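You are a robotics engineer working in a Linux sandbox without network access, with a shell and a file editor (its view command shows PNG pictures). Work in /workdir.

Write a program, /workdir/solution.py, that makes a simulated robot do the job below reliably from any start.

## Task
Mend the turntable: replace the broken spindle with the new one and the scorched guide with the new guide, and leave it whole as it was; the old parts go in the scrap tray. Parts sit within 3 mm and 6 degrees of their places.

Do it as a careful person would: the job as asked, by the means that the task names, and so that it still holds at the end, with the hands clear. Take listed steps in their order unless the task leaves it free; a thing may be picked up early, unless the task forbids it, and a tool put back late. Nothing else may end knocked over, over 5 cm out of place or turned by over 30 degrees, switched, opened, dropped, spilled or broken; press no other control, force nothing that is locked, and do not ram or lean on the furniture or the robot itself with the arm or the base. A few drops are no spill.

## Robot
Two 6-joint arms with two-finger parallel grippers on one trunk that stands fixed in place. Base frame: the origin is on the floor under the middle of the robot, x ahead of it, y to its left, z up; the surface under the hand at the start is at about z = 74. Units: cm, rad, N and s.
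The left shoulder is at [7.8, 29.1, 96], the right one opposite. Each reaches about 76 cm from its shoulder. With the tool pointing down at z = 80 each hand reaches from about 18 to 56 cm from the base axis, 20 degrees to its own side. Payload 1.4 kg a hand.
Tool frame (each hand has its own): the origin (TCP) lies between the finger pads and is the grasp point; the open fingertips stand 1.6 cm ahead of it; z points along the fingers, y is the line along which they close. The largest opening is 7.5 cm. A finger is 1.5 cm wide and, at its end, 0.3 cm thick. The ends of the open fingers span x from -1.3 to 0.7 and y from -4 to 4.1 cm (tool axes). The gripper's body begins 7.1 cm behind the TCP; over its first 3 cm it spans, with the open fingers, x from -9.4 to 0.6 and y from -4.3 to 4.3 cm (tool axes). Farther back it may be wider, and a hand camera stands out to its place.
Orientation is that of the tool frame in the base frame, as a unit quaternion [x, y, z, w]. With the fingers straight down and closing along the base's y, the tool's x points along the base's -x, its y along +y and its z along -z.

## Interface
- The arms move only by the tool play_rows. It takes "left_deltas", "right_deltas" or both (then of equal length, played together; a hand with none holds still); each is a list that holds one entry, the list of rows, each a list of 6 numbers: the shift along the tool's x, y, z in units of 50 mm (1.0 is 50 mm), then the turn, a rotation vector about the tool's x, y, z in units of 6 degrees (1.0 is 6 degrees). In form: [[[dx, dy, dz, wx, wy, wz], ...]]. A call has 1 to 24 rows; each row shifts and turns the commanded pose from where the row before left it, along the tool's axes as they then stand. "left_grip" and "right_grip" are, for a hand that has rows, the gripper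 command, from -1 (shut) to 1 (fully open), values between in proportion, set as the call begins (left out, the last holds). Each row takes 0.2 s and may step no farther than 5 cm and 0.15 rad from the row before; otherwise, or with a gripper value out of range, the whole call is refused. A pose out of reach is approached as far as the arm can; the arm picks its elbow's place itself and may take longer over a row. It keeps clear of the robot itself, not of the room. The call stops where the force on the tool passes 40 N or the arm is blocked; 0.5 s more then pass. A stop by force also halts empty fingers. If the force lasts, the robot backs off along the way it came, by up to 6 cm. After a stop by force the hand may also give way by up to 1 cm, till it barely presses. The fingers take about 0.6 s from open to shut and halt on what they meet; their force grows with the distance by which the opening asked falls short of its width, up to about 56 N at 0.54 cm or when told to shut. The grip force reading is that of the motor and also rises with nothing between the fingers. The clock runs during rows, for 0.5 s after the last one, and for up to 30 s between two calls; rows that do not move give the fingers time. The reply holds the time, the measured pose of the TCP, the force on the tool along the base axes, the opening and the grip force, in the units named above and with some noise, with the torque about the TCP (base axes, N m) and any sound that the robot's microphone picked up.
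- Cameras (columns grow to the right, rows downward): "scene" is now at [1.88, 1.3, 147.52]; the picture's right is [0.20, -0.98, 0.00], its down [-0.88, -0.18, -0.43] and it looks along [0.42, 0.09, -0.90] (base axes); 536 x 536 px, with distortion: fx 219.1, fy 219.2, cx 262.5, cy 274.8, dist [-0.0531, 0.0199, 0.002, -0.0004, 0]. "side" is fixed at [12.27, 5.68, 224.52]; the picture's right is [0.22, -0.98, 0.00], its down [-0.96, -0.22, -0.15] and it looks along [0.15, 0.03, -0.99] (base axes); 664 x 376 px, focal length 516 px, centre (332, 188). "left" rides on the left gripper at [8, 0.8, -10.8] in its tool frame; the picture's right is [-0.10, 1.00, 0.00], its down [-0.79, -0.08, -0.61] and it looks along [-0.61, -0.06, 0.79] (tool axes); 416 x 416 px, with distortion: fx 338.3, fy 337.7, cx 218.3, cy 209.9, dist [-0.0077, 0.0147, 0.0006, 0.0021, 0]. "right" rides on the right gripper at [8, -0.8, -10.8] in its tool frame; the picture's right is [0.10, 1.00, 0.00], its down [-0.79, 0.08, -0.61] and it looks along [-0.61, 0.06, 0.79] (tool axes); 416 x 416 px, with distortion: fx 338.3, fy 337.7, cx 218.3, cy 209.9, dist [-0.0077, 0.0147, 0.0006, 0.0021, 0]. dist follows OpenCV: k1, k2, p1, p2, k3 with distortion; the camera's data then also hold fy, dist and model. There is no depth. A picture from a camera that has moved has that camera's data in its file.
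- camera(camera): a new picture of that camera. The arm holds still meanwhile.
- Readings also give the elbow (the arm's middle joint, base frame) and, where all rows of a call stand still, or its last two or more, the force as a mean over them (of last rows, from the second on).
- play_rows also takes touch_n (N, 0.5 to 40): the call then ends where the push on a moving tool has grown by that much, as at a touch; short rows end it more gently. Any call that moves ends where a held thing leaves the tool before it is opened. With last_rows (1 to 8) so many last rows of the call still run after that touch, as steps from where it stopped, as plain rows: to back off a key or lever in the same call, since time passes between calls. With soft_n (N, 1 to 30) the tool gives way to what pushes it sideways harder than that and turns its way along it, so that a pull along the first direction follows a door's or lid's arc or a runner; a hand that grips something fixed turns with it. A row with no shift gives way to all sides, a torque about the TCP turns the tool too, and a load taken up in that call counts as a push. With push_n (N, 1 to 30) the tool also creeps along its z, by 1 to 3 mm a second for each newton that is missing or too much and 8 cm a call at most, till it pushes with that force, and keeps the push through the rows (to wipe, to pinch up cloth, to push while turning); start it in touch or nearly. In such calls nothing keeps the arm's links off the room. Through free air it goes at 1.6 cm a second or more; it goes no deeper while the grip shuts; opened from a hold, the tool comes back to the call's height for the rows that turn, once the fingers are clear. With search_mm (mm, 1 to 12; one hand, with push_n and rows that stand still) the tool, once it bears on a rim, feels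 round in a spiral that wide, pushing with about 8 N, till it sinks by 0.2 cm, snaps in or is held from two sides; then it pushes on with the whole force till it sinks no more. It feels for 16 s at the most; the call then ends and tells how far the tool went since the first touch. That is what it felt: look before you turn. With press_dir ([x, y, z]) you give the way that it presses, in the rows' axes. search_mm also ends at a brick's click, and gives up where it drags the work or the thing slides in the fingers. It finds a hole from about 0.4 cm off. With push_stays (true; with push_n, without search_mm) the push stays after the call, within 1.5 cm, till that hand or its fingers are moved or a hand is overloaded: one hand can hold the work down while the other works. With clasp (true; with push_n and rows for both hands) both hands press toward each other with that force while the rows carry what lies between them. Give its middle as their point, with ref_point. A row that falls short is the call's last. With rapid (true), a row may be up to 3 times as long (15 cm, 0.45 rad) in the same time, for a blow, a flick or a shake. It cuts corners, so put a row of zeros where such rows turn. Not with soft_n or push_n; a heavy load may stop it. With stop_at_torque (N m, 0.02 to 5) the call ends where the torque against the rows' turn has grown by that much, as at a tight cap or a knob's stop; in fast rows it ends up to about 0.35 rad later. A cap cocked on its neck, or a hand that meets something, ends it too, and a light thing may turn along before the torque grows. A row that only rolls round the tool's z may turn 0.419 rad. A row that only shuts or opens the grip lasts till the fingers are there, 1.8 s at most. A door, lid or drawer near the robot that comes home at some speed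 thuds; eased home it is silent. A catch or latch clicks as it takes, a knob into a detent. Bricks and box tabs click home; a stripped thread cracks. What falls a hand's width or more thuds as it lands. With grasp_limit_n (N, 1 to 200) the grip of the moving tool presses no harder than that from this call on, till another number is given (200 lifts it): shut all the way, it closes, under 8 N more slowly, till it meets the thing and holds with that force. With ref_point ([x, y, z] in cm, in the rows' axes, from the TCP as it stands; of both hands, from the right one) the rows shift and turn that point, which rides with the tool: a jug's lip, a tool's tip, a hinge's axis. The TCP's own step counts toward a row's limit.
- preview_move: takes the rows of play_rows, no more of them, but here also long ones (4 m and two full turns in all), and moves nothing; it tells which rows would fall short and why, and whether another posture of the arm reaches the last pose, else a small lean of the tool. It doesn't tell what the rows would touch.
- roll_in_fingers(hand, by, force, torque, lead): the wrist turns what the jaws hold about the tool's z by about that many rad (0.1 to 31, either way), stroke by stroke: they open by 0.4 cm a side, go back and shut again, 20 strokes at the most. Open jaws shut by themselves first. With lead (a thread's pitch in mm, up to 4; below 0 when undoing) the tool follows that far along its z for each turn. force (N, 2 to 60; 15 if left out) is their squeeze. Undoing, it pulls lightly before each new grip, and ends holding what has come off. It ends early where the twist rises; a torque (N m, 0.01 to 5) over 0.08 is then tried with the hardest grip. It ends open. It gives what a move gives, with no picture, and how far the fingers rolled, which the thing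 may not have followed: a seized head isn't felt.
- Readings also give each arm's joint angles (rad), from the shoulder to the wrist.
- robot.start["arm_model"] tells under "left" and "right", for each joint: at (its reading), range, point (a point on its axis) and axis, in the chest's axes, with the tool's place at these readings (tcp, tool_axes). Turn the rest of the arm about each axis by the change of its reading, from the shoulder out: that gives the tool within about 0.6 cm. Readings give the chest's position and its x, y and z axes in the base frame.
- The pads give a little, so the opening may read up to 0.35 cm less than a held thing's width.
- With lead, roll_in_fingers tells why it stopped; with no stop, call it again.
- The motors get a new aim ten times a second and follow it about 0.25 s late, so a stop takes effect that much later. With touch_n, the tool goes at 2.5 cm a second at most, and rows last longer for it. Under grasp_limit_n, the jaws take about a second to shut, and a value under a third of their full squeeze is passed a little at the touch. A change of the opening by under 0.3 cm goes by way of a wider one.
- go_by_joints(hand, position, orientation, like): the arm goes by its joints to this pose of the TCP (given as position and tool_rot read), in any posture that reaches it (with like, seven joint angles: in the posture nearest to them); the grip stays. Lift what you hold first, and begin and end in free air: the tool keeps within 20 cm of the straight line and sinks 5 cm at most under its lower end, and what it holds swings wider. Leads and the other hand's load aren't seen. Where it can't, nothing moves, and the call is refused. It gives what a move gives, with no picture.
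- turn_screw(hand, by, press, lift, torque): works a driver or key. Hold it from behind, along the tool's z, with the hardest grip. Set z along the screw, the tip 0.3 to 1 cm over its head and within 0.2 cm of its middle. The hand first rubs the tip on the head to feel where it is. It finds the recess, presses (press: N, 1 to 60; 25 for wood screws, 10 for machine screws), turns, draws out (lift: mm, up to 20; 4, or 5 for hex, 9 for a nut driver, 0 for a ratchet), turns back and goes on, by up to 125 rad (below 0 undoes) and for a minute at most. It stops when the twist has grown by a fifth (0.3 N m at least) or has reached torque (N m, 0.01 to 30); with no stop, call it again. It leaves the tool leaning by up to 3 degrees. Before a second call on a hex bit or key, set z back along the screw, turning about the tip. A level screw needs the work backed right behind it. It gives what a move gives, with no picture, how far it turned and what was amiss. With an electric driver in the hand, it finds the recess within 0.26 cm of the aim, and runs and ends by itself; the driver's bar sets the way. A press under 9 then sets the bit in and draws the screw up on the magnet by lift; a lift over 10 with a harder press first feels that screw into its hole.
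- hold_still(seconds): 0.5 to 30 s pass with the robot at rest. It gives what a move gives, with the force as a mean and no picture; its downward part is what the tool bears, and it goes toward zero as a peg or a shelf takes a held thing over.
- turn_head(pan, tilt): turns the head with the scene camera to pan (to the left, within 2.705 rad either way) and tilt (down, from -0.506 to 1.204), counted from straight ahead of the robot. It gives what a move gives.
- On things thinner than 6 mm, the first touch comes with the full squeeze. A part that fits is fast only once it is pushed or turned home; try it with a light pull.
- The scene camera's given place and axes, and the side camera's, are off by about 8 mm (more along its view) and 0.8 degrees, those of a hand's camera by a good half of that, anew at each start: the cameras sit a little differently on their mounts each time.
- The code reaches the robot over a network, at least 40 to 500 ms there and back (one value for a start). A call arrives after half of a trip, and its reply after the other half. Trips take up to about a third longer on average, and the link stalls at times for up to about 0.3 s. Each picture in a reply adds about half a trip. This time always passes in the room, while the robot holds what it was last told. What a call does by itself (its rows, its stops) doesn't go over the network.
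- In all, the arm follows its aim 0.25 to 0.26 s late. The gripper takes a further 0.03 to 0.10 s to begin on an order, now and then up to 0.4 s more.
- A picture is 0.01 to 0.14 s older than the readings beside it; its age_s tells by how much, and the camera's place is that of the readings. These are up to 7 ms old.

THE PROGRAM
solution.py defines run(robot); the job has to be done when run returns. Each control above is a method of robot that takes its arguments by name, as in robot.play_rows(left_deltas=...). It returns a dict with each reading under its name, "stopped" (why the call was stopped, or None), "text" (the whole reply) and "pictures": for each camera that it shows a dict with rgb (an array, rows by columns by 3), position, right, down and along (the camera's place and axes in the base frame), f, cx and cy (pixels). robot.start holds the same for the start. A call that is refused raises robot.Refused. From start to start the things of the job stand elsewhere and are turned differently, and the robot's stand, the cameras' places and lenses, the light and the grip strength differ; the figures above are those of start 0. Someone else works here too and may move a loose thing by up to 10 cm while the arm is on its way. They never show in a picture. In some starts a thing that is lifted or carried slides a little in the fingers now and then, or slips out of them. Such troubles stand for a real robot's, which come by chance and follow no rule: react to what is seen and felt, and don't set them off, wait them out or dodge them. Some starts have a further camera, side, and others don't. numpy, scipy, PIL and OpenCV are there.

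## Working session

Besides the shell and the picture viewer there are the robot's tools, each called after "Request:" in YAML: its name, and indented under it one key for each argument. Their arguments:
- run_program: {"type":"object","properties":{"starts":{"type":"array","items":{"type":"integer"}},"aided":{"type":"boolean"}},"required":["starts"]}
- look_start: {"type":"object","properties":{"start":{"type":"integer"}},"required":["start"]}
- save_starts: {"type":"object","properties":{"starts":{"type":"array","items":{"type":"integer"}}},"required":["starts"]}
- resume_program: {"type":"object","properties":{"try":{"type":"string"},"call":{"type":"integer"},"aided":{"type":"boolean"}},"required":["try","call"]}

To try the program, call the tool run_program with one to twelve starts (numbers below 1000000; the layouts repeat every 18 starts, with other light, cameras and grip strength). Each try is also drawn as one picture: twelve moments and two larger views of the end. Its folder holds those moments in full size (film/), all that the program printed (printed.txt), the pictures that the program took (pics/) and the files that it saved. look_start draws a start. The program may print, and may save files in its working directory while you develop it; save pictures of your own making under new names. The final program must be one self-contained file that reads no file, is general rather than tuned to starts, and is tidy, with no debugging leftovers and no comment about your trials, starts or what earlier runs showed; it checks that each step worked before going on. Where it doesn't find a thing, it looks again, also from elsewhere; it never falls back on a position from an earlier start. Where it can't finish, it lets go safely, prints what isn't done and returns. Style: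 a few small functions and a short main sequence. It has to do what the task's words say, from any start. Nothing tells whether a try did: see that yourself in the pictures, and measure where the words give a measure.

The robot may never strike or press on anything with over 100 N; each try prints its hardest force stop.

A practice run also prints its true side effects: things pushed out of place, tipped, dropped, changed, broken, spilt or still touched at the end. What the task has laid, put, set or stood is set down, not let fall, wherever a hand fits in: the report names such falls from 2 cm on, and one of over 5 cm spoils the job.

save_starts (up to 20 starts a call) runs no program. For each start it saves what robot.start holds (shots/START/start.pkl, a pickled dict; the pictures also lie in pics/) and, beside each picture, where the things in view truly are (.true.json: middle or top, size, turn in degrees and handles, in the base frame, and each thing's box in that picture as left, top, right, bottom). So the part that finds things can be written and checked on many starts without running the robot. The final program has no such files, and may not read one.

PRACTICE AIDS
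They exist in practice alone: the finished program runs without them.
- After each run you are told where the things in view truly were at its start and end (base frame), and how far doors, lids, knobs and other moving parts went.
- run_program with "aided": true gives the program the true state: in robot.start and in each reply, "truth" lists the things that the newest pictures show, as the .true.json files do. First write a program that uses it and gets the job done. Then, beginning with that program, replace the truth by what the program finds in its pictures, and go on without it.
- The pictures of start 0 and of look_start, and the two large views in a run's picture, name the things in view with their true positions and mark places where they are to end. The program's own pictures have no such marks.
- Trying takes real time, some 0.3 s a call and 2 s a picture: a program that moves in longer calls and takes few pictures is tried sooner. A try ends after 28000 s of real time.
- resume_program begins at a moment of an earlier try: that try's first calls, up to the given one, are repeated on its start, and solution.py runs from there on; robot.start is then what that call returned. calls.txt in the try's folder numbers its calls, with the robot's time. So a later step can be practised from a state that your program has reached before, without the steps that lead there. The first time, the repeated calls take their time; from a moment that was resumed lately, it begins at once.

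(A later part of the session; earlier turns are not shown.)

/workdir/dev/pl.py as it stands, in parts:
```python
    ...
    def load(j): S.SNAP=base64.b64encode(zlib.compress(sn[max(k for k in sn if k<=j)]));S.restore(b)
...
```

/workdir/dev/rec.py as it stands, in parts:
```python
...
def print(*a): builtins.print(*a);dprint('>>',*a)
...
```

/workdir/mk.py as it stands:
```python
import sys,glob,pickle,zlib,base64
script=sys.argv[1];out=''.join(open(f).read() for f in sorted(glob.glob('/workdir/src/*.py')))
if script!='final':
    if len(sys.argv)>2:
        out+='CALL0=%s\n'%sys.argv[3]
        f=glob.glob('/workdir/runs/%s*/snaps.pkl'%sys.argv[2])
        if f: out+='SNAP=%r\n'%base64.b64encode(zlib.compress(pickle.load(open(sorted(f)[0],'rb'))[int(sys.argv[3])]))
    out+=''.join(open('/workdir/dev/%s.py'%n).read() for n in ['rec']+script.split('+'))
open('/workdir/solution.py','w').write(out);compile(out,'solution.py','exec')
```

View /workdir/v/a.png

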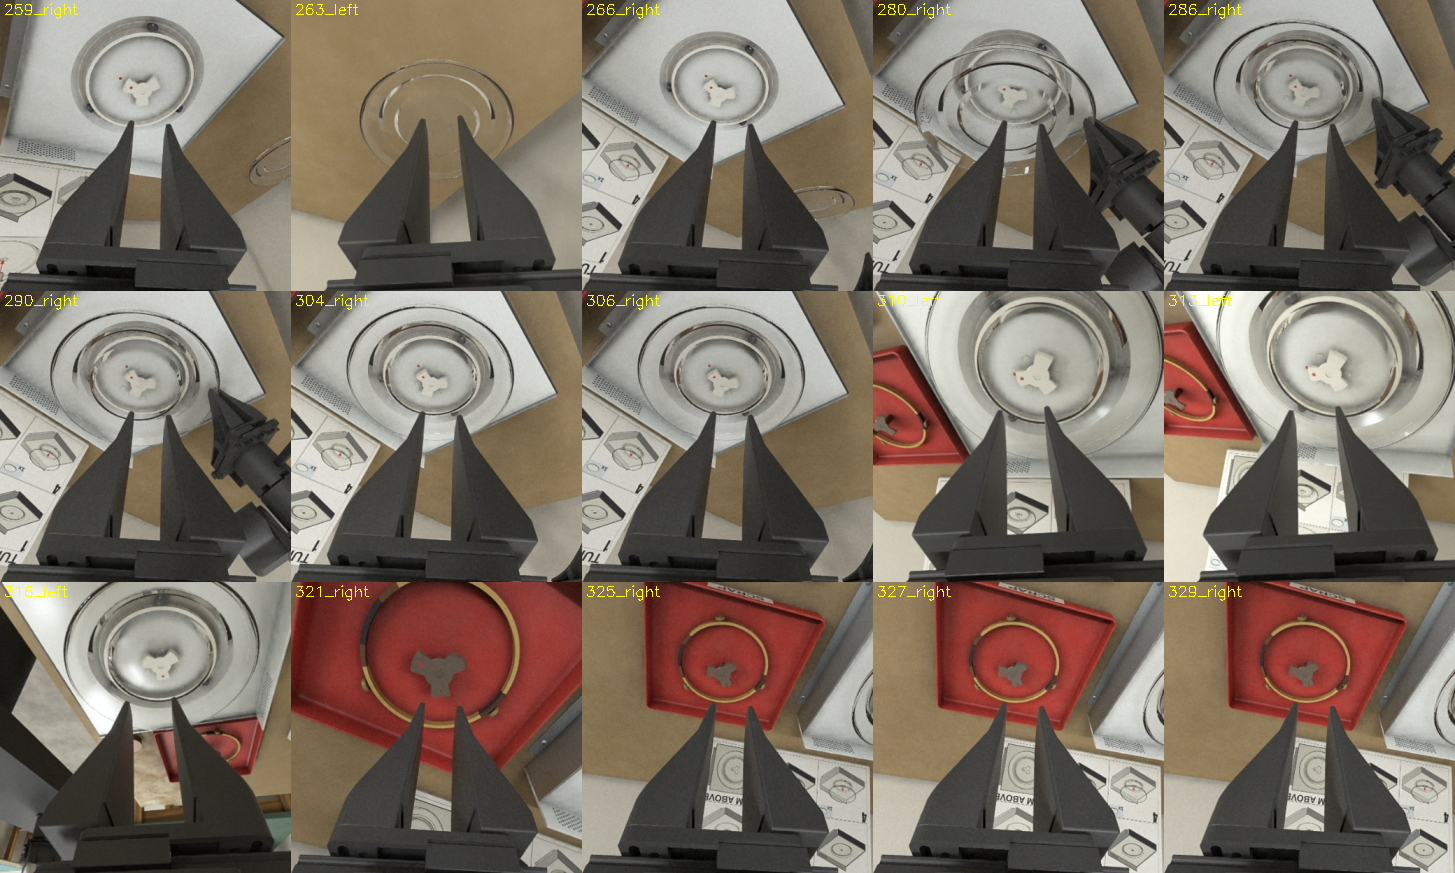

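```bash
cd /workdir && cat src/i_find.py src/g_bench.py; ls dev; cat dev/rec.py dev/z0.py
```

```text
# ---------------------------------------------------------------- finding things

SEARCH = ((0, 0), (0, -16), (0, 16), (14, 0), (-10, 0), (10, -30), (10, 30))
SURFACES = (TABLE_Z, TABLE_Z + 0.8, TABLE_Z + 5.1)
LOOSE = spread(0.6, 5)
VIEWS = ((1.0, 68, 0), (1.0, 60, 50), (1.0, 60, -50), (1.5, 75, 0), (1.2, 50, 100), (1.2, 50, -100))
Match = namedtuple("Match", "fit pose doubt shape free usual")


def merit(match):
    return match.fit.count * (match.fit.share - 0.5) * (0.8 if match.doubt is LOOSE else 1)


def is_sure(match):
    return match.usual and match.fit.share > 0.85 and match.fit.count > 55


def take(picture, thing, match):
    """Puts the thing where the match shows it, at the height of the surface that it was sought on."""
    found = picture.camera.pose @ match.fit.pose
    pose = turn("z", yaw(found @ inv(match.pose))) @ match.pose
    thing.put(shift((found - pose)[:2, 3], 0) @ pose, match.doubt)
    return observe(picture, thing, match.shape, match.free)


class Finder(Bench):
    """Knows the things of the job and finds them with the hands' cameras."""

    def __init__(self, robot):
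        super().__init__(robot)
        self.base, self.tray = self.add(Base, "base"), self.add(Tray, "scrap tray")
        self.block, self.platter = self.add(Block, "drilled block"), self.add(Platter, "glass platter")
        self.old_spindle, self.new_spindle = self.add(BrokenSpindle, "broken spindle"), self.add(Spindle, "new spindle")
        self.old_guide, self.new_guide = self.add(ScorchedGuide, "scorched guide"), self.add(Guide, "new guide")
        self.parts = [thing for thing in self.things if isinstance(thing, Part)]
        self.guess = Thing(self.belief, "guess")

    def see(self, picture, thing):
        """Whether the picture shows the thing about where it is believed to be."""
        covered = thing is self.base and self.base.covered
        free = picture.free if covered else self.unhidden(picture, thing, thing.point[2] + 0.4)
        return thing.known and any(observe(picture, thing, shape, free) for shape in thing.shapes())

    def see_hub(self, picture):
        """Ties the picture to the base, and to the new spindle on it, which also shows through the platter."""
        base, spindle = self.base, self.new_spindle
        marks = [base, spindle] if not spindle.holder and norm(spindle.point - base.point) < 2 else [base]
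        return any([self.see(picture, mark) for mark in marks])

    def is_possible(self, picture, part, seen_pose, surface):
        """A part has its colour, neither floats nor sinks into the surface, and is not the other part of its kind."""
        pose, camera = picture.camera.pose @ seen_pose, picture.camera
        twins = [other for other in self.parts if other.known and other is not part and other.balls is part.balls]
        return (part.has_its_colour(picture, pose) and pose[2, 3] - part.height(pose) > surface - 0.8
                and self.gap(camera.holder, placed(pose, part.balls), [part]) < 1.2
                and all(off_line(twin.point, camera.point, pose[:3, 3]) > 3 for twin in twins))

    def matches(self, picture, thing, centre, reach, stance, surface):
        """For each of its shapes, where the picture best shows the thing resting on the surface, if it does."""
        centre = np.r_[centre[:2], surface + stance[0][2, 3]]
        free = self.unhidden(picture, thing, centre[2] + 0.4)
        rests = [up(surface) @ rest for rest in stance]
        if thing not in self.parts:
            doubts = [spread([1.5, 1.5, 0.05], [0.1, 0.1, 4])]
        elif surface == TABLE_Z and stance is thing.rests:
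            doubts = [spread([0.6, 0.6, 0.15], [1.5, 1.5, 5]), LOOSE]
        else:
            doubts = [LOOSE]

        def match(pose, doubt):
            self.guess.put(pose, doubt)
            return Match(measure(picture, self.guess, shape, free)[0], pose, doubt, shape, free, stance is thing.rests)

        def will_do(found):
            fit = found.fit
            return (fit.share > thing.share + 0.05 and fit.count > 0.3 * len(shape(inv(fit.pose)[:3, 3]).points)
                    and (thing not in self.parts or self.is_possible(picture, thing, fit.pose, surface)))

        for shape in thing.shapes():
            poses = likely_poses(picture, free, shape, rests, centre, reach, thing.cell)
            yield from sorted(filter(will_do, starmap(match, product(poses, doubts))), key=merit)[-1:]

    def spot(self, picture, thing, centre, reach, ways):
        """Takes the best match for the thing near the centre, for any of these stances and surfaces; or None."""
        doubtful = []
        for match in chain.from_iterable(self.matches(picture, thing, centre, reach, *way) for way in ways):
            if is_sure(match) and take(picture, thing, match):
                return match
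            doubtful.append(match)
        return next((match for match in sorted(doubtful, key=merit)[::-1] if take(picture, thing, match)), None)

    def sighting(self, picture, part):
        """The pose of a level part as this picture alone shows it, or None."""
        self.guess.put(part.pose, spread(0.4, [0.5, 0.5, 4]))
        fit, _ = measure(picture, self.guess, part.shape, self.unhidden(picture, part, part.point[2] + 0.4))
        return picture.camera.pose @ fit.pose if fit.share > part.share - 0.1 and fit.count > 45 else None

    def views(self, arm, point, distance):
        """Pictures of a point from one side after another."""
        ready = bool(faces(arm, point, distance))
        if ready:
            yield self.look(arm)
        for farther, elevation, azimuth in VIEWS[ready:]:
            if self.face(arm, point, distance * farther, elevation, azimuth):
                yield self.look(arm)

    def confirm(self, arm, part):
        """Whether further views bear out a match; it takes more of them if none shows how the part is turned."""
        hits, oriented = 0, False
        for count, picture in enumerate(self.views(arm, part.point, part.distance)):
            if self.see(picture, part):
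                hits, oriented = hits + 1, part.orient(picture) or oriented
            elif count > 2 * hits:
                return False
            if hits > (1 if oriented else 4):
                return True
        return False

    def identify(self, picture, thing, centre):
        """Whether the picture shows the thing, where it was or else on the table, the tray or the base."""
        known, pose = thing.known, thing.pose
        if thing not in self.parts:
            return self.see(picture, thing) or self.spot(picture, thing, centre, 18, [(thing.rests, TABLE_Z)])
        if norm(centre - self.base.point) < 12:
            self.see_hub(picture)
        if self.see(picture, thing) and thing.orient(picture):
            return True
        match = self.spot(picture, thing, centre, 18, product(thing.stances(), SURFACES if known else SURFACES[:1]))
        if match and (is_sure(match) and thing.orient(picture) or self.confirm(picture.camera.holder, thing)):
            return True
        thing.put(pose, LOOSE)
        thing.known = known
        return False

    def find(self, thing, point=None, arm=None, patience=len(SEARCH)):
        """Looks for a thing round the point or where it was last, then farther off."""
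        point = thing.point if point is None else point
        for count, (x, y) in enumerate(SEARCH[:patience]):
            place = point + [x, y, 0]
            looker = arm or (self.left if place[1] > self.base.point[1] + 3 else self.right)
            self.park(self.other(looker))
            distance = thing.distance + 12 * (count > 0 or not thing.known) * (thing.distance < 35)
            pictures = islice(self.views(looker, place, distance), 2 if count else 6)
            if any(self.identify(picture, thing, place) for picture in pictures):
                return True
            arm = None
        return False

    def require(self, thing, *where):
        if not self.find(thing, *where):
            raise GiveUp(f"the {thing.name} is not to be seen")

    def calibrate(self, arm):
        """Views of the base from several sides show how far the arm's readings are off."""
        self.park(self.other(arm))
        shown = filter(lambda picture: self.see(picture, self.base), self.views(arm, self.base.point, 40))
        if len(list(islice(shown, 3))) < 2:
            raise GiveUp(f"the {arm.side} camera does not show the base")

    def survey(self):
        """Finds all that stands on the table; the old parts are taken to be in their places."""
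        for arm in (self.left, self.right):
            self.look(arm)
        self.require(self.base, np.array([40, 0, TABLE_Z + 5]), self.left)
        self.platter.put(self.base.pose @ PLATTER_SEAT, spread(0.3, 1))
        self.calibrate(self.right)
        self.require(self.tray, apply(self.base.pose, [0, -30, -3]))
        self.find(self.block, apply(self.base.pose, [-12, -26, -3]), patience=1)
        self.require(self.new_spindle, apply(self.base.pose, [-14, -27, -3]))
        self.calibrate(self.left)
        self.require(self.new_guide, apply(self.base.pose, [0, 30, -4]))
        self.base.covered = False
        self.base.loosen(spread([0.15, 0.15, 0.03], [0, 0, 0.2]))
        seats = {self.platter: PLATTER_SEAT, self.old_guide: GUIDE_SEAT, self.old_spindle: SPINDLE_SEAT}
        for part, seat in seats.items():
            part.put(self.base.pose @ seat, spread([0.5, 0.5, 0.1], [0.5, 0.5, 2]))

    def free_place(self, arm, part, middle, wish, spare=1.8):
        """Looks round the middle for the place nearest to the wish where the table is bare and the part has room."""
        grid = level_grid(np.r_[middle[:2], TABLE_Z], 36, 1.0)
        own = norm((grid - part.point)[..., :2], axis=2) < part.radius + 1
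        beside = np.array([distances(self.base.solids, apply(inv(self.base.pose), row)) > 0.5 for row in grid])
        bare, room, wood = np.zeros(own.shape, np.uint8), np.zeros(own.shape), None
        for x, y in ((0, 0), (-8, 12), (10, 12), (16, -4), (-10, -4), (2, 20)):
            if (room > spare).sum() <= 10 and self.face(arm, middle + [x, y * arm.outward, 0], 48, 60):
                picture = self.look(arm)
                pixels = picture.locate(grid)
                seen = sample(self.unhidden(picture, part, TABLE_Z), pixels) > 0.99
                red, green, blue = cv2.split(np.log(sample(picture.channels[ANY], pixels) + 0.05))
                tint = np.dstack([red - blue, red - green, green / 3])
                wood = np.median(tint[seen & (norm(grid - middle, axis=2) < 15)], 0) if wood is None else wood
                bare[seen & beside & (own | (norm(tint - wood, axis=2) < 0.2))] = 1
                room = cv2.distanceTransform(np.pad(bare, 1), cv2.DIST_L2, 5)[1:-1, 1:-1] - part.radius
        if room.max() <= 0:
            raise GiveUp(f"there is no room on the table for the {part.name}")
        places = grid[room >= min(spare, room.max())]
        return places[norm(places[:, :2] - wish[:2], axis=1).argmin()]


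# ---------------------------------------------------------------- moving about the bench

SIGHT = np.array([-0.42, 0.0, 0.9075])


class GiveUp(Exception):
    """The job cannot go on."""


def sight_line(arm, pose, point):
    """Balls from the camera to a point; near that they may be in the way of other things."""
    return np.linspace([*apply(pose, arm.mount[:3, 3]), 0], [*point, -3], 30)


def faces(arm, point, distance):
    """Whether the hand's camera has a good view of the point from where it is."""
    seen = apply(inv(arm.pose), point) - arm.mount[:3, 3]
    return 0.65 * distance < norm(seen) < 1.7 * distance and seen @ SIGHT > 0.99 * norm(seen)


class Bench:
    """Both arms and all things; finds ways and viewpoints that keep clear of them."""

    def __init__(self, robot):
        self.belief = Belief()
        self.left, self.right = Arm(robot, self.belief, "left"), Arm(robot, self.belief, "right")
        self.things, self.parts = [], []

    def add(self, kind, name):
        self.things.append(kind(self.belief, name))
        return self.things[-1]

    def other(self, arm):
        return self.left if arm is self.right else self.right

    @property
    def snapped(self):
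        """A spindle snaps as it goes home on the shaft, and pops as it comes off."""
        return max(self.left.last_sound, self.right.last_sound)[1] != "pop"

    def hand(self, arm):
        """Balls that stand for the hand and what it holds, in the tool's frame."""
        held = [placed(thing.local, thing.balls) for thing in self.things if thing.holder is arm]
        return np.concatenate([hand_balls(arm.opening), *held])

    def arm_balls(self, arm, pose, hand=None):
        """The hand and the arm's links at a pose of the tool."""
        joints = (arm.shoulder.local @ joint_frames(joint_angles(arm.from_shoulder(pose))))[:, :3, 3]
        links = balls(np.linspace(joints[1:3], joints[2:4], 7)[1:].reshape(-1, 3), LINK_RADIUS)
        return np.r_[placed(pose, self.hand(arm) if hand is None else hand), links]

    def gap(self, arm, some_balls, but=()):
        """The least distance from the balls to anything but this arm and the things named."""
        points, radii, other = some_balls[:, :3], some_balls[:, 3], self.other(arm)
        found = [points[:, 2] - TABLE_Z, np.where(radii < LINK_RADIUS, distances(ROBOT_SOLIDS, points), np.inf)]
        others = [] if other in but else [self.arm_balls(other, other.pose) + [0, 0, 0, 1.5]]
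        for thing in self.things:
            if thing.known and not thing.holder and thing not in but:
                if thing.solids:
                    found.append(distances(thing.solids, apply(inv(thing.pose), points)))
                else:
                    others.append(placed(thing.pose, thing.balls))
        return min([(np.min(found, 0) - radii).min()] + [clearance(some_balls, group) for group in others])

    def allows(self, arm, pose, gap, room, hand=None, but=()):
        return arm.room(pose) > room and self.gap(arm, self.arm_balls(arm, pose, hand), but) > gap

    def route(self, arm, start, goal, hand=None, but=()):
        """Stations of the lowest free way to the goal, or None. If it can, it gains room away from a cramped end."""
        def is_free(pose):
            gap = min(1.5, *(gap + gain * norm((pose - end)[:2, 3]) for end, gap in ends))
            return self.allows(arm, pose, gap, room, hand, but)

        ends = [(pose, self.gap(arm, self.arm_balls(arm, pose, hand), but) - 0.15) for pose in (start, goal)]
        room = min(0.03, arm.room(start) - 0.01)
        lowest = min(start[2, 3], goal[2, 3])
        heights = [lowest] + [height for height in (82, 84, 86, 88, 91, 95, 100) if height > lowest]
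        for gain, out, height, bow in product((0.5, 0), (0, 6, 12), heights, (None, 0, -5)):
            first, last = (arm.from_shoulder(self.lifted(arm, pose, height, out)) for pose in (start, goal))
            middle = [last] if bow is None else chord(first, last, bow)
            way = [arm.in_room(tool) for tool in (first, *middle)] + [goal]
            passed = arm.path([start, *way], 1.5)
            if all(map(is_free, passed[3::6] + passed)):
                return way
        return None

    @staticmethod
    def lifted(arm, pose, height, out):
        ahead = np.clip(36 - pose[0, 3], 0, out)
        pose = shift(ahead, 0, max(0, height - pose[2, 3])) @ pose
        swing = turn("z", heading(pose[:3, 3] - SHOULDERS[arm.side]))
        pivot = shift(pose[:3, 3]) @ swing
        leaning = [pivot @ turn("y", -rad(lean)) @ inv(pivot) @ pose for lean in (0, 10, 20, 30)]
        return next((tool for tool in leaning[:1 if arm.load[1] else 4] if arm.room(tool) > 0.08), pose)

    def travel(self, arm, goal, step=3.0):
        way = self.route(arm, arm.pose, goal)
        return way is not None and arm.move(*way, step=step)

    def viewpoints(self, arm, point, distance, elevation=65, azimuth=0):
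        """Tool poses from which the hand's camera sees the point, those nearest to the wish first."""
        ahead = heading(point - SHOULDERS[arm.side])
        wishes = product(range(-120, 121, 15), (-30, -20, -10, 0, 10), (0.7, 0.85, 1, 1.2, 1.45), (0, -25, 25))
        for aside, higher, farther, roll in sorted(wishes, key=lambda w: norm(np.subtract(w, (0, 0, 1, 0))
                                                                              / (45, 12, 0.25, 25))):
            view = (turn("z", ahead + rad(azimuth + aside)) @ turn("y", rad(elevation + higher - 65)) @ FINGERS_DOWN
                    @ from_twist(np.r_[0, 0, 0, SIGHT * rad(roll)]))
            pose = shift(point) @ view @ shift(-arm.mount[:3, 3] - SIGHT * distance * farther)
            if self.allows(arm, pose, 2.0, 0.12) and self.gap(arm, sight_line(arm, pose, point), self.parts) > 0:
                yield pose

    def face(self, arm, point, distance, elevation=65, azimuth=0):
        """Turns the hand's camera toward a point."""
        poses = self.viewpoints(arm, point, distance, elevation, azimuth)
        return any(self.travel(arm, pose) for pose in islice(poses, 8))

    def park(self, arm):
        pose = shift(32, 42 * arm.outward, 97) @ turn("z", rad(25) * arm.outward) @ FINGERS_DOWN
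        return near(arm.pose, pose, 3, 10) or self.travel(arm, pose)

    def look(self, arm):
        """A picture from the hand's camera, with both hands masked out."""
        picture = arm.look()
        if arm.opening > FULL_OPENING - 0.1:
            observe(picture, arm.fingers, lambda eye: finger_outline(arm.opening), picture.free)
        blank_hand(picture.free, picture, inv(arm.camera.local), arm.opening)
        other = self.other(arm)
        tool = inv(arm.camera.pose) @ other.pose
        for x, y, z, radius in placed(inv(arm.camera.pose), self.arm_balls(other, other.pose)):
            if z > 3 and radius > 1.4 and np.hypot(x, y) < 1.5 * z:
                centre = np.round(picture.pixels(np.array([x, y, z]))).astype(int)
                cv2.circle(picture.free, centre.tolist(), int(radius * picture.focal[0] / z), 0, -1)
        if tool[2, 3] > 12:
            blank_fingers(picture.free, picture, tool, other.opening, 5)
        return picture

    def unhidden(self, picture, thing, level):
        """The part of the picture in which nothing known hides what lies at this level."""
        free = picture.free.copy()
        for other in self.things:
            if other.known and other is not thing and not (other.clear and thing in self.parts):
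                hulls = [apply(other.pose, corners(solid)) for solid in other.solids]
                for hull in hulls or [ball[:3] + circle(ball[3], 0, 8) for ball in placed(other.pose, other.balls)]:
                    above = apply(inv(picture.camera.pose), np.maximum(hull, [-np.inf, -np.inf, level]))
                    if hull[:, 2].max() > level + 0.3 and above[:, 2].min() > 1:
                        blank(free, picture, above, 2)
        return free


ab.py
aik.py
an1.py
an2.py
an3.py
ba1.pkl
ba1.py
ba2.pkl
ba2.py
ba3.py
ba4.py
ba5.py
bb.pkl
bb.py
bc.py
bias.py
ca.pkl
ca.py
cb.pkl
cb.py
cb0.pkl
cc.py
cd.pkl
cd.py
ce.py
cf.py
dp.py
dq.py
dr.py
drops.pkl
drops.py
ds.pkl
ds.py
e.py
ed.py
ev.py
fails.pkl
final_063.py
final_075.py
final_079.py
final_088.py
final_094.py
fing.py
fl.py
fr.py
gd.py
ins.py
jumps.py
kin.py
lugs.pkl
m2.py
mo.py
mock.py
o1.txt
o2.txt
ov.py
pc.py
picks.pkl
pl.py
pl1.py
rec.py
rel.py
res.py
rp.py
sh.py
sl.py
sm.py
sp0.py
sp1.py
spi.py
st.py
sv.py
t.py
t2.py
trk.py
u.py
unused.py
views.pkl
x1.py
x2.py
x3.py
x4.py
x_base.py
y0.py
y1.py
y2.py
y3.py
y4.py
y5.py
y6.py
y7.py
y8.py
z0.py
z1.py
z2.py
z3.py
z4.py
z5.py
zd.py

import pickle, time
np.set_printoptions(precision=2, suppress=True, linewidth=190)
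import builtins
_out=open('dbg.txt','w')
def dprint(*a): builtins.print(*a,file=_out,flush=True)
def print(*a): builtins.print(*a);dprint('>>',*a)
SNAP=globals().get('SNAP')
BENCH=[]
def plain(v): return isinstance(v,(np.ndarray,float,int,bool,str,np.generic,type(None))) or type(v) in (tuple,list) and all(map(plain,v))
def objects(b):
    O={'bench':b,'belief':b.belief}
    for a in (b.left,b.right):
        O[a.side]=a
        for k,v in vars(a).items():
            if isinstance(v,Unknown): O[a.side+k]=v
    for t in b.things: O[t.name]=t
    return O
def snapshot(b):
    return pickle.dumps({n:{k:(('arm',v.side) if isinstance(v,Arm) else v) for k,v in vars(o).items() if (plain(v) or isinstance(v,Arm)) and k not in ('balls','solids','rests')} for n,o in objects(b).items()})
def restore(b):
    if not SNAP: return False
    import base64,zlib
    D=pickle.loads(zlib.decompress(base64.b64decode(SNAP)))
    for n,o in objects(b).items():
        for k,v in D.get(n,{}).items():
            if n=='belief':
                cur=getattr(o,k);cur[tuple(slice(0,m) for m in v.shape)]=v
            else: setattr(o,k,getattr(b,v[1]) if type(v) is tuple and len(v)==2 and isinstance(v[0],str) and v[0]=='arm' else v)
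    return True
_binit=Bench.__init__
def binit(self,r): _binit(self,r);BENCH.append(self)
Bench.__init__=binit
class Rec:
    def __init__(s,r):
        s._r=r;s.start=dict(r.start);s.log=[('start',{},s.start)];s.Refused=r.Refused;s.last=r.start;s.truth={};s.note(r.start);s.snaps={};s.n0=globals().get('CALL0',0)
        if s.start['t']>1:
            if not SNAP:
                for h in ('left','right'): s.start.update(r.go_by_joints(hand=h,position=s.start[h+'_position'],orientation=s.start[h+'_tool_rot']));s.n0+=1
            s.start['pictures']={h:r.camera(camera=h)['pictures'][h] for h in ('left','right')};s.n0+=2
        s.log+=[('none',{},{})]*s.n0
    def note(s,o): s.truth.update({t['name']:t for t in o.get('truth',[])})
    def snap(s):
        if BENCH: s.snaps[len(s.log)-1]=snapshot(BENCH[0])
    def __getattr__(s,n):
        def f(**k):
            o=getattr(s._r,n)(**k);s.log.append((n,k,o));s.last=o;s.note(o);return o
        return f
    def save(s):
        s.snap();pickle.dump(s.log,open('log.pkl','wb'));pickle.dump(s.snaps,open('snaps.pkl','wb'))
    def tr(s,*names):
        for t in s.last.get('truth',[]):
            if t['name'] in names: dprint('    TRUE',t['name'],t['centre'],'yaw',t['yaw'],'tilt',t['tilt'],t['foot_top_z'])
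def run(robot):
    r=Rec(robot)
    try: main(r)
    except Exception as e:
        import traceback;dprint(traceback.format_exc());print('EXC',repr(e)[:200])
    finally: r.save()
DBG={'n':0,'obs':[]}
def pstr(P): return '%s yaw %.1f tilt %.1f'%(P[:3,3],np.degrees(yaw(P)),np.degrees(tilt(P)))
_measure,_observe,_look,_move=measure,observe,Arm.look,Arm.move
def measure(*a):
    out=_measure(*a);DBG['m']=out;return out
def observe(picture,thing,shape,free):
    ok=_observe(picture,thing,shape,free);fit,(sl,prior,ch,post)=DBG['m'];E=shape(inv(fit.pose)[:3,3]);usual=shape==getattr(thing,'shape',shape)
    DBG['obs'].append(dict(n=picture.n,name=thing.name,ok=ok,fit=fit.pose,share=fit.share,cam=picture.camera.pose,pose=thing.pose,prior=prior,change=ch,pts=E.points,free=np.packbits(free>.5),usual=usual))
    tr={t['name']:t for t in picture.truth}.get(thing.name)
    b=BENCH[0];rel='rel %s'%apply(inv(b.base.pose),thing.point) if thing is not b.base and norm(thing.point-b.base.point)<9 else ''
    if thing.name!='fingers' and (usual or ok): dprint('   pic',picture.n,picture.camera.holder.side[0],thing.name,('OK' if ok else 'NO')+'*'*(not usual),'%.2f/%d chi %.0f'%(fit.share,fit.count,ch@inv(prior)@ch),pstr(thing.pose),rel,'TRUE %s %s %s'%(tr['centre'],tr['yaw'],tr['tilt']) if tr else '')
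    return ok
def look_(self):
    p=_look(self);p.n=len(self.robot.log)-1;p.truth=self.robot.last.get('truth',[]);self.robot.last['cam']=self.camera.pose;self.robot.last['mount']=self.camera.local;self.robot.last['opening']=self.opening;self.robot.log[0][2]['obs']=DBG['obs'];return p
def move_(self,*g,**k):
    self.robot.snap();ok=_move(self,*g,**k);e=to_twist(self.pose@inv(g[-1]));o=self.robot.last
    dprint('#%d t%.0f'%(len(self.robot.log)-1,o['t']),self.side[0],'to',g[-1][:3,3].round(1),'err',self.pose[:3,3]-g[-1][:3,3],np.degrees(e[3:]).round(1),'trim %.0f'%(abs(self.trim).max()*1e3),'Fz',o[self.side+'_contact_force'][2],'w',self.opening,k.get('press',''),'' if ok else 'STOP %s'%self.robot.log[-2][2].get('stopped'),o.get('heard') or '',*[l for l in o['text'].split('\n') if 'leant' in l])
    return ok
Arm.look,Arm.move=look_,move_
if 'Job' in globals():
    _mis,_sig=Job.misfits,Finder.sighting
    def mis(self):
        o=_mis(self);T=self.left.robot.truth;dprint('>> MISFIT',np.array(o),[T[n]['centre'] for n in ('glass platter','new guide') if n in T]);return o
    def sig(self,p,t):
        o=_sig(self,p,t);f=DBG['m'][0];dprint('   sight',p.n,t.name,'%.2f/%d'%(f.share,f.count),'NONE' if o is None else pstr(inv(self.base.pose)@o));return o
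    Job.misfits,Finder.sighting=mis,sig
def main(r):
    b=Job(r);steps=[b.survey,b.set_platter_aside,b.find_old_guide,b.replace_spindle,b.replace_guide,b.put_platter_back,b.check_scrap,b.clear_hands]
    b.stage=0;restore(b)
    for i in range(b.stage,len(steps)):
        b.stage=i;dprint('=====',steps[i].__name__,len(r.log)-1);steps[i]()
```

```bash
cd /workdir && sed -n 1,135p src/b_fit.py; cat dev/mock.py | head -60; cat runs/095_start310027/pics/263_left.json; python - <<'E'
import pickle
d=pickle.load(open('/workdir/dev/lugs.pkl','rb'));print(type(d),len(d));print([type(x) if not hasattr(x,'shape') else x.shape for x in d[0]] if not isinstance(d[0],dict) else d[0].keys())
E
grep -l lugs.pkl dev/*.py
```

```text
# ---------------------------------------------------------------- pictures and outline fitting

BRIGHT, PALE, RED, WARM, COLD, DARK, ANY = range(7)
EDGE_NOISE, LEAST_RISE = 1.5, 0.04
Outline = namedtuple("Outline", "points tangents channels")
Fit = namedtuple("Fit", "pose covariance share count")


def outline(corners, channel, step=0.5):
    """Edge samples along a path whose left side, as the camera sees it, is higher in the channel."""
    corners = np.array(corners, float)
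    sides = np.diff(corners, axis=0)
    lengths = norm(sides, axis=1)
    counts = np.maximum(1, np.round(lengths / step).astype(int))
    which = np.repeat(np.arange(len(sides)), counts)
    shares = (np.cumsum(counts)[which] - np.arange(len(which)) - 0.5) / counts[which]
    return Outline(corners[which] + shares[:, None] * sides[which], sides[which] / lengths[which, None],
                   np.full(len(which), channel))


def joined(*outlines):
    return Outline(*map(np.concatenate, zip(*outlines)))


def only(edges, keep):
    return Outline(*(field[keep] for field in edges))


def sample(image, pixels):
    if not pixels.size:
        return np.zeros(pixels.shape[:2] + image.shape[2:], np.float32)
    return cv2.remap(image, pixels.astype(np.float32), None, cv2.INTER_LINEAR, borderMode=cv2.BORDER_REPLICATE)


def strength(difference):
    """A difference of colours counts whichever way it goes."""
    return norm(difference, axis=2) if difference.ndim == 3 else difference


def thinned(eye, edges, step):
    """Leaves out edge samples that the eye sees crowded together."""
    crowds = np.triu(cdist(edges.points - eye, edges.points - eye, "cosine") < (step / norm(eye)) ** 2 / 2, 1)
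    keep = np.ones(len(crowds), bool)
    for index in np.flatnonzero(crowds.any(1)):
        keep &= ~(crowds[index] & keep[index])
    return only(edges, keep)


def silhouette(eye, pieces, channel, step, hiding=()):
    """The outline of convex pieces as seen from the eye, but for what other pieces hide or touch."""
    ahead = -eye / norm(eye)
    right = np.cross(ahead, np.eye(3)[np.abs(ahead).argmin()])
    axes = np.array([right, np.cross(ahead, right)]).T / norm(right)

    def flat(points):
        return (points - eye) @ axes / np.maximum((points - eye) @ ahead, 0.5)[:, None]

    scale = 190 / np.abs(flat(np.concatenate([*pieces, *hiding]))).max()
    filled, outlines = np.zeros((400, 400), np.uint8), []
    for piece in [*pieces, *hiding]:
        corners = np.round(16 * (200 + scale * flat(piece))).astype(np.int32)
        hull = cv2.convexHull(corners, clockwise=True, returnPoints=False)[:, 0]
        cv2.fillConvexPoly(filled, corners[hull], 1, shift=4)
        outlines.append(outline(piece[np.r_[hull, hull[0]]], channel, step))
    edges = joined(*outlines[:len(pieces)])
    along = flat(edges.points + 0.01 * edges.tangents) - flat(edges.points)
    outward = np.c_[-along[:, 1], along[:, 0]] / (norm(along, axis=1, keepdims=True) + 1e-12)
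    columns, rows = np.round(200 + scale * flat(edges.points) + 3 * outward).astype(int).clip(0, 399).T
    return only(edges, filled[rows, columns] == 0)


class Picture:
    """One camera picture, with the camera's pose and a mask of what the hand leaves free."""

    def __init__(self, shot, camera=None):
        self.camera = camera
        self.rgb = np.asarray(shot["rgb"], np.float32)
        self.focal = np.array([shot["f"], shot.get("fy", shot["f"])])
        self.centre = np.array([shot["cx"], shot["cy"]])
        self.distortion = np.array(shot.get("dist", np.zeros(5)), float)
        self.pose = shift(shot["position"])
        self.pose[:3, :3] = Rotation.from_matrix(np.c_[shot["right"], shot["down"], shot["along"]]).as_matrix()
        self.free = np.zeros(self.rgb.shape[:2], np.float32)
        self.free[3:-3, 3:-3] = 1
        smooth = cv2.GaussianBlur(self.rgb, (0, 0), 0.7) / 128
        red, green, blue = cv2.split(smooth)
        warmth = (red - blue) / (red + blue + 0.1)
        self.channels = {BRIGHT: smooth.mean(2), PALE: blue, DARK: -red, ANY: 0.6 * smooth,
                         RED: np.log((red + 0.1) / (green + 0.1)), WARM: warmth, COLD: -1.2 * warmth}

    def pixels(self, points):
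        """Where points given in the camera's frame appear."""
        depth = np.maximum(points[..., 2], 0.5)
        x, y = np.clip(points[..., 0] / depth, -3, 3), np.clip(points[..., 1] / depth, -3, 3)
        k1, k2, p1, p2, k3 = self.distortion
        r2 = np.minimum(x * x + y * y, 3.5)
        gain = 1 + r2 * (k1 + r2 * (k2 + r2 * k3))
        u = x * gain + 2 * p1 * x * y + p2 * (r2 + 2 * x * x)
        v = y * gain + 2 * p2 * x * y + p1 * (r2 + 2 * y * y)
        return np.stack([u, v], -1) * self.focal + self.centre

    def locate(self, points):
        """Where points of the room appear."""
        return self.pixels(apply(inv(self.camera.pose), points))

    def trace(self, pose, edges):
        """Pixels and normals of an outline whose pose is given in the camera's frame."""
        pixels = self.pixels(apply(pose, edges.points))
        along = self.pixels(apply(pose, edges.points + 0.05 * edges.tangents)) - pixels
        along /= norm(along, axis=1, keepdims=True) + 1e-9
        return pixels, np.c_[along[:, 1], -along[:, 0]]

    def motion(self, pose, edges, basis):
        """Pixel motion of each edge sample for each twist of the basis."""
        pixels = self.pixels(apply(pose, edges.points))
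        moved = [self.pixels(apply(pose @ from_twist(1e-3 * twist), edges.points)) for twist in basis.T]
        return (np.stack(moved, -1) - pixels[..., None]) / 1e-3

    def contrast(self, edges, pixels, normals, width):
        """Rise across the edges; pixels holds one row of places for each edge sample."""
        rise = np.zeros(pixels.shape[:2], np.float32)
        for channel in np.unique(edges.channels):
            rows = edges.channels == channel
            image, step = self.channels[channel], width * normals[rows, None]
            rise[rows] = strength(sample(image, pixels[rows] + step) - sample(image, pixels[rows] - step))
        return rise


def search_outline(picture, pose, basis, edges, free):
    """Coarse search: draws twists from the prior and keeps narrowing them to those that match best."""
    pixels, normals = picture.trace(pose, edges)
    keep = np.flatnonzero((np.abs(pixels - picture.centre) < 1.25 * picture.centre).all(1))
    if len(keep) < 8:
        return np.zeros(6)
    keep = keep[::1 + len(keep) // 160]
import os;os.environ['OMP_NUM_THREADS']=os.environ['OPENBLAS_NUM_THREADS']='1'
from u import *
import sys,time,traceback
S=core();rad=np.radians;OUT=[]
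S.print=lambda *a:OUT.append('   >> '+' '.join(map(str,a)))
S.FRICTION=S.PLAY=np.zeros(6);S.STIFFNESS=S.STIFFNESS*1e3
class Robot:
    Refused=KeyError
    def __init__(s,st):
        s.start=load(st);s.T={h:toolT(s.start,h) for h in('left','right')};s.w={'left':7.5,'right':7.5};s.n=s.p=s.rows=0
        s.M={h:inv(s.T[h])@camT(s.start['pictures'][h]) for h in s.T}
    def play_rows(s,**k):
        h='left' if 'left_deltas' in k else 'right';s.n+=1
        for r in k[h+'_deltas'][0]: s.T[h]=s.T[h]@S.from_twist(np.r_[np.array(r[:3])*5,np.array(r[3:])*rad(6)]);s.rows+=1
        if h+'_grip' in k: s.w[h]=(k[h+'_grip']+1)*3.75 if k[h+'_grip']>-1 else s.shut
        return {'t':s.n,'stopped':None,'text':'',h+'_position':s.T[h][:3,3],h+'_tool_rot':Rot.from_matrix(s.T[h][:3,:3]).as_quat(),h+'_grip_width':s.w[h],'heard':'snap',h+'_gripper_force':30,h+'_joint angles':np.insert(S.joint_angles(S.shift(-S.SHOULDERS[h])@s.T[h])*([-1,1,1,1,-1,-1] if h=='left' else 1)+[0,0,0,0,np.pi/2,0],2,0)}
    def camera(s,camera):
        C=s.T[camera]@s.M[camera];s.p+=1
        return {'pictures':{camera:dict(s.start['pictures'][camera],position=C[:3,3],right=C[:3,0],down=C[:3,1],along=C[:3,2])}}
def inview(p,x): return S.sample(p.free,p.locate(x[None,None]))[0,0]>.5
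def see(self,p,t): return t.known
def spot(self,p,t,c,reach,*a):
    P=self.T[t.name]
    if inview(p,P[:3,3]) and abs(P[:2,3]-c[:2]).max()<reach: t.put(P,S.spread(.1,1));return True
    return False
S.is_sure=lambda m:True
def free_place(self,arm,part,middle,wish,spare=1.8):
    radius=part.radius+spare
    g=S.level_grid(np.r_[middle[:2],74],36,1.).reshape(-1,3);h=self.base.point
    g=g[(g[:,0]>h[0]-20+radius)&(abs(g[:,1]-h[1])<70-radius)]
    return next(x for x in sorted(g,key=lambda x:np.linalg.norm(x[:2]-wish[:2])) if self.gap(arm,S.balls(np.concatenate([S.circle(r,1,36) for r in np.linspace(0,radius,6)])+x,0),[self.other(arm),part])>.9)
S.Finder.see,S.Finder.spot,S.Finder.free_place=see,spot,free_place;S.observe=lambda *a:True
def sighting(self,p,t):
    if t is self.platter: e=S.apply(inv(self.base.pose),p.camera.point);OUT.append('eye %.0f tan %.2f d %.0f'%(np.degrees(S.heading(-e)),np.linalg.norm(e[:2])/e[2],np.linalg.norm(e)))
    return t.pose
S.Finder.sighting=sighting
for c in (S.Spindle,S.BrokenSpindle,S.Platter): c.orient=lambda s,p:True
_ti=S.Transfer.__init__
def ti(self,b,part,plan):
    _ti(self,b,part,plan);a=plan.arm;a.robot.shut=np.mean(plan.grasp.widths);g=plan.grasp.tool
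    f=lambda P:'%.2f/%.0f'%(a.room(P@g),180-np.degrees(S.tilt(P@g)))
    OUT.append('%s:%s o%.0f %s %s'%(''.join(w[0] for w in part.name.split()),a.side[0],plan.grasp.opening,f(part.pose),f(plan.goal)))
S.Transfer.__init__=ti
_ph=S.Transfer.post_helper
def ph(self):
    _ph(self);h=self.helper;p=self.part
    if h in self.watchers:
        eye=h.camera.point;OUT[-1]+=' v%d'%(S.faces(h,self.bench.base.point,p.distance+4)*S.in_sight(eye,S.apply(self.goal,p.rim(S.apply(inv(self.goal),eye))),self.bench.arm_balls(self.arm,self.goal@self.grasp.tool,S.hand_balls(0))))
S.Transfer.post_helper=ph
def go(st,change=None):
    OUT.clear();r=Robot(st);t={}
    for s in ALL:
        if s%18==st%18: t.update(truth(s))
    h=np.array(t['glass platter']['centre']);B=S.shift(h[0],h[1],79)
    P=lambda n,z:S.shift(*t[n]['centre'][:2],z)@S.turn('z',rad(t[n]['yaw']))
    T={'base':B,'scrap tray':B@S.shift(6.5,-32,-2),'drilled block':B@S.shift(-11.5,-25,-3.4),'new guide':P('new guide',74.7),'new spindle':P('new spindle',76.78),'scorched guide':B@S.up(.35)@S.turn('z',rad(-40))}
    if st%18==10: T['new spindle']=S.shift(29.61,-14.31,75.95);T['new spindle'][:3,:3]=Rot.from_matrix([[-.11,.54,-.84],[-.9,-.41,-.15],[-.42,.73,.53]]).as_matrix()
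    if st%18 in (10,17,2): T['drilled block']=S.shift(*{10:(36.2,-15.4),17:(28.6,-14.9),2:(38.1,-22.5)}[st%18],75.6)
    if change: change(T)
    S.Job.T=T;t0=time.time()
{"position": [29.25, 49.49, 105.36], "right": [-0.5531, 0.8317, 0.0487], "down": [0.6033, 0.3596, 0.7119], "along": [0.5746, 0.4232, -0.7006], "f": 338.3, "cx": 218.3, "cy": 209.9, "fy": 337.7, "dist": [-0.0077, 0.0147, 0.0006, 0.0021, 0], "model": "radial", "age_s": 0.045}<class 'list'> 262
dict_keys(['run', 'n', 'shot', 'cam', 'pose', 'free', 'yaw'])
```

```bash
cd /workdir && python - <<'E'
import cv2,numpy as np
ims=[]
for n in ('263_left','092_left'):
    im=cv2.imread('runs/095_start310027/pics/%s.png'%n);ims.append(cv2.resize(im,(700,700),interpolation=cv2.INTER_CUBIC))
im=cv2.imread('runs/095_start310027/pics/263_left.png')[130:220,165:255].astype(float)
im=np.clip((im-np.median(im,(0,1)))*5+128,0,255).astype(np.uint8);ims.append(cv2.resize(im,(700,700),interpolation=cv2.INTER_CUBIC))
cv2.imwrite('v/a.png',np.hstack([ims[0],ims[2]]))
E
```

```text
(no output)
```

View /workdir/v/a.png

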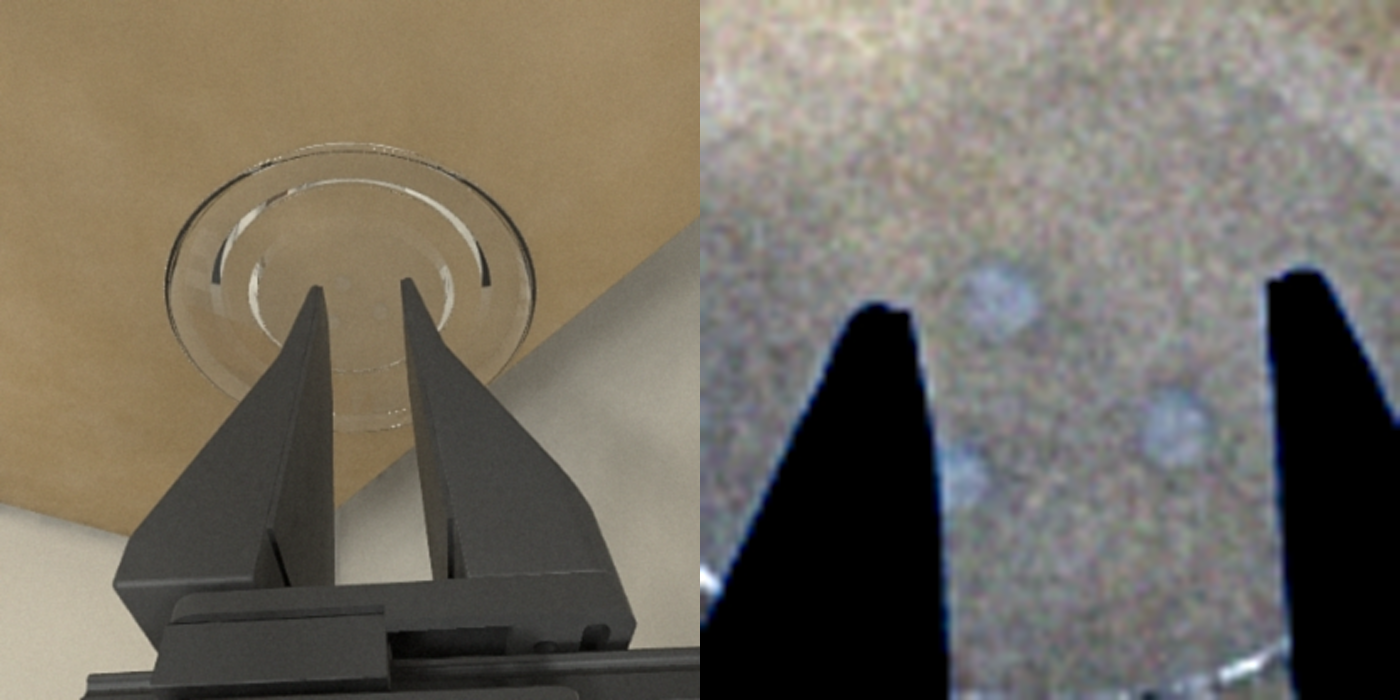

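```bash
cd /workdir/dev && cat u.py | head -40; sed -n 135,238p ../src/b_fit.py | head -60; sed -n 1,45p ../src/c_shapes.py; python - <<'E'
import pickle
d=pickle.load(open('/workdir/dev/lugs.pkl','rb'));x=d[0]
for k,v in x.items(): print(k, getattr(v,'shape',None), v if k in('run','n','yaw') else type(v))
E
```

```text
import numpy as np, cv2, json, pickle, glob, os
from scipy.spatial.transform import Rotation as Rot
np.set_printoptions(precision=3,suppress=True,linewidth=170)
def load(s): return pickle.load(open(f'/workdir/shots/{s}/start.pkl','rb'))
def truth(s):
    seen={}
    for f in glob.glob(f'/workdir/shots/{s}/pics/*.true.json'):
        for t in json.load(open(f))['things']: seen[t['name']]=t
    return seen
def T(R,p):
    M=np.eye(4);M[:3,:3]=R;M[:3,3]=p;return M
def toolT(d,h): return T(Rot.from_quat(d[h+'_tool_rot']).as_matrix(),d[h+'_position'])
def camT(p):
    R=np.array([p['right'],p['down'],p['along']]).T
    return T(Rot.from_matrix(R).as_matrix(),p['position'])
def proj(p,X,C=None):
    C=camT(p) if C is None else C
    Y=(np.atleast_2d(X)-C[:3,3])@C[:3,:3]
    x,y=Y[:,0]/Y[:,2],Y[:,1]/Y[:,2]
    k1,k2,p1,p2,k3=p.get('dist',[0]*5)
    r=x*x+y*y;g=1+k1*r+k2*r*r+k3*r**3
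    return np.c_[p['f']*(x*g+2*p1*x*y+p2*(r+2*x*x))+p['cx'],p.get('fy',p['f'])*(y*g+p1*(r+2*y*y)+2*p2*x*y)+p['cy']]
inv=np.linalg.inv
def sheet(ims,n,name,scale=1):
    ims=[cv2.resize(i,None,fx=scale,fy=scale,interpolation=cv2.INTER_CUBIC if scale>1 else cv2.INTER_AREA) if scale!=1 else i for i in ims]
    h=max(i.shape[0] for i in ims);w=max(i.shape[1] for i in ims)
    rows=(len(ims)+n-1)//n
    o=np.zeros((rows*h,n*w,3),np.uint8)
    for k,i in enumerate(ims): o[k//n*h:k//n*h+i.shape[0],k%n*w:k%n*w+i.shape[1]]=i
    cv2.imwrite('/workdir/v/'+name+'.png',o)
def bgr(p): return np.ascontiguousarray(p['rgb'][:,:,::-1])
def runlog(run):
    d=sorted(glob.glob(f'/workdir/runs/{run}*'))[0]
    return pickle.load(open(d+'/log.pkl','rb'))
def pics(L): return [(c,p,o) for n,k,o in L if n=='camera' for c,p in o['pictures'].items()]
def ortho(p,c,z,half,res,C=None,img=None):
    n=int(2*half/res);g=(np.arange(n)-(n-1)/2)*res
    X=np.stack(np.broadcast_arrays(c[0]-g[:,None],c[1]-g[None,:],z),-1).reshape(-1,3)
    uv=proj(p,X,C).astype(np.float32).reshape(n,n,2)
    return cv2.remap(bgr(p) if img is None else img,uv[...,0],uv[...,1],cv2.INTER_CUBIC)
    keep = keep[::1 + len(keep) // 160]
    edges, pixels, normals = only(edges, keep), pixels[keep], normals[keep]
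    motion = picture.motion(pose, edges, basis)
    sizes, ways = np.linalg.eigh(np.einsum("nik,nil->kl", motion, motion) / len(keep))
    sizes = np.sqrt(np.maximum(sizes, 1e-9))
    random = np.random.default_rng(0)
    tries = random.normal(size=(1500, 6)) * 1.2
    for width in np.geomspace(np.clip(sizes.max() / 3, 2, 9), 1.5, 5):
        places = pixels[:, None] + (motion @ tries.T).transpose(0, 2, 1)
        match = np.tanh(picture.contrast(edges, places, normals, width) / (3 * LEAST_RISE))
        seen = sample(free, places)
        score = (match * seen + 0.35 * (1 - seen)).mean(0) - 0.002 * (tries ** 2).sum(1)
        best = tries[np.argsort(-score)[:30]]
        jitter = random.normal(size=(900, 6)) * np.minimum(0.5, 0.6 * width / sizes) @ ways.T
        tries = np.r_[best, np.repeat(best, 30, 0) + jitter]
    return best[0]


def match_edges(picture, edges, pixels, normals, reach, free):
    """For each edge sample: the distance to the likeliest edge within reach, whether it is seen and found."""
    offsets = np.arange(-reach, reach + 0.1, 0.5)
    places = pixels[:, None] + offsets[:, None] * normals[:, None]
    along = np.c_[-normals[:, 1], normals[:, 0]][:, None]
    rise = np.mean([picture.contrast(edges, places + k * along, normals, 1.0) for k in (-1.5, 0, 1.5)], 0)
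    before, here, after = rise[:, :-2], rise[:, 1:-1], rise[:, 2:]
    peaks = (here > before) & (here >= after) & (here > LEAST_RISE) & (sample(free, places)[:, 1:-1] > 0.5)
    score = peaks * np.sqrt(np.abs(here)) * np.exp(-(offsets[1:-1] / reach) ** 2)
    best = np.arange(len(pixels)), score.argmax(1)
    bend = np.minimum(before[best] - 2 * here[best] + after[best], -1e-9)
    distance = offsets[1:-1][best[1]] + np.clip(0.25 * (before[best] - after[best]) / bend, -0.5, 0.5)
    seen = sample(free, pixels[None])[0] > 0.5
    return distance, seen, seen & peaks[best]


def refine_outline(picture, pose, basis, shape, free, state):
    for reach in (6, 4, 3, 2.5, 2, 2):
        now = pose @ from_twist(basis @ state)
        edges = shape(inv(now)[:3, 3])
        pixels, normals = picture.trace(now, edges)
        distance, seen, found = match_edges(picture, edges, pixels, normals, reach, free)
        slopes = np.einsum("ni,nik->nk", normals, picture.motion(now, edges, basis))
        step = np.zeros(6)
        for _ in range(4):
            weights = found / (1 + ((distance - slopes @ step) / (0.35 * reach)) ** 2) / EDGE_NOISE ** 2
            information = (slopes.T * weights) @ slopes
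            step = np.linalg.solve(information + np.eye(6), (slopes.T * weights) @ distance - state)
        state = state + step
    good = found & (np.abs(distance - slopes @ step) < 1.2)
    return Fit(pose @ from_twist(basis @ state), basis @ inv(information + np.eye(6)) @ basis.T,
               good.sum() / max(seen.sum(), 1), int(good.sum()))


def fit_outline(picture, pose, covariance, shape, free):
    """Fits a shape, which gives its outline for a place of the eye, near a pose in the camera's frame."""
    values, vectors = np.linalg.eigh(covariance)
    basis = vectors * np.sqrt(np.maximum(values, 1e-12))
    refine = partial(refine_outline, picture, pose, basis, shape, free)
    searched = refine(search_outline(picture, pose, basis, shape(inv(pose)[:3, 3]), free))
    direct = refine(np.zeros(6)) if searched.share < 0.85 else searched
    return direct if direct.share > searched.share + 0.08 and direct.count > searched.count else searched
# ---------------------------------------------------------------- shapes

TABLE_Z = 74.0
FINGER_OUTLINE = np.array([[0.69, 2.16, -4.7], [0.69, 0.75, -1.32], [0.68, 0.27, 1.39], [0.66, 0.01, 1.38],
                           [-0.39, 0.0, 1.38], [-1.69, 0.01, 0.01], [-3.06, 0.1, -1.54]])
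FINGER_HULLS = (np.r_[FINGER_OUTLINE[1:6], [[0.7, 0, -1.3]]],
                np.array([[0.7, 0.75, -1.3], [0.7, 0, -1.3], [-1.7, 0, 0], [0.7, 2.6, -5.6], [0.7, 2.6, -7.5],
                          [0.7, 0, -7.5], [-6, 0.1, -4.3], [-9, 0.3, -7.5]]))
PALM_HULL = np.array([[x, y, z] for x in (-9.4, 1.0) for y in (-9, 9) for z in (-6.3, -10)])


def finger_outline(opening):
    path = FINGER_OUTLINE + [0, opening / 2, 0]
    return joined(outline(path[::-1], BRIGHT, 0.12), outline(path * [1, -1, 1], BRIGHT, 0.12))


def prism(points, depth):
    return np.r_[points, points - depth * UP]


def three(piece):
    return [apply(turn("z", rad(angle)), piece) for angle in (0, 120, 240)]


def blank(mask, picture, points, margin=3):
    """Clears the part of the mask that the hull of the points (camera frame) covers."""
    hull = cv2.convexHull(np.round(picture.pixels(points)).astype(np.int32))
    cv2.fillConvexPoly(mask, hull, 0)
    cv2.polylines(mask, [hull], True, 0, 2 * margin + 1)


def blank_hand(mask, picture, tool, opening, margin=3):
    blank(mask, picture, apply(tool, PALM_HULL), margin)
    blank_fingers(mask, picture, tool, opening, margin)


def blank_fingers(mask, picture, tool, opening, margin):
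    for hull in FINGER_HULLS:
        for side in (1, -1):
            blank(mask, picture, apply(tool, (hull + [0, opening / 2, 0]) * [1, side, 1]), margin)


# ---------------------------------------------------------------- solids

Solid = namedtuple("Solid", "middle half rounding")
run None 040_start1
n None 74
shot None <class 'dict'>
cam (4, 4) <class 'numpy.ndarray'>
pose (4, 4) <class 'numpy.ndarray'>
free (21632,) <class 'numpy.ndarray'>
yaw None -90.0
```

```bash
cd /workdir && python mk.py z0 && echo built
```

```text
built
```

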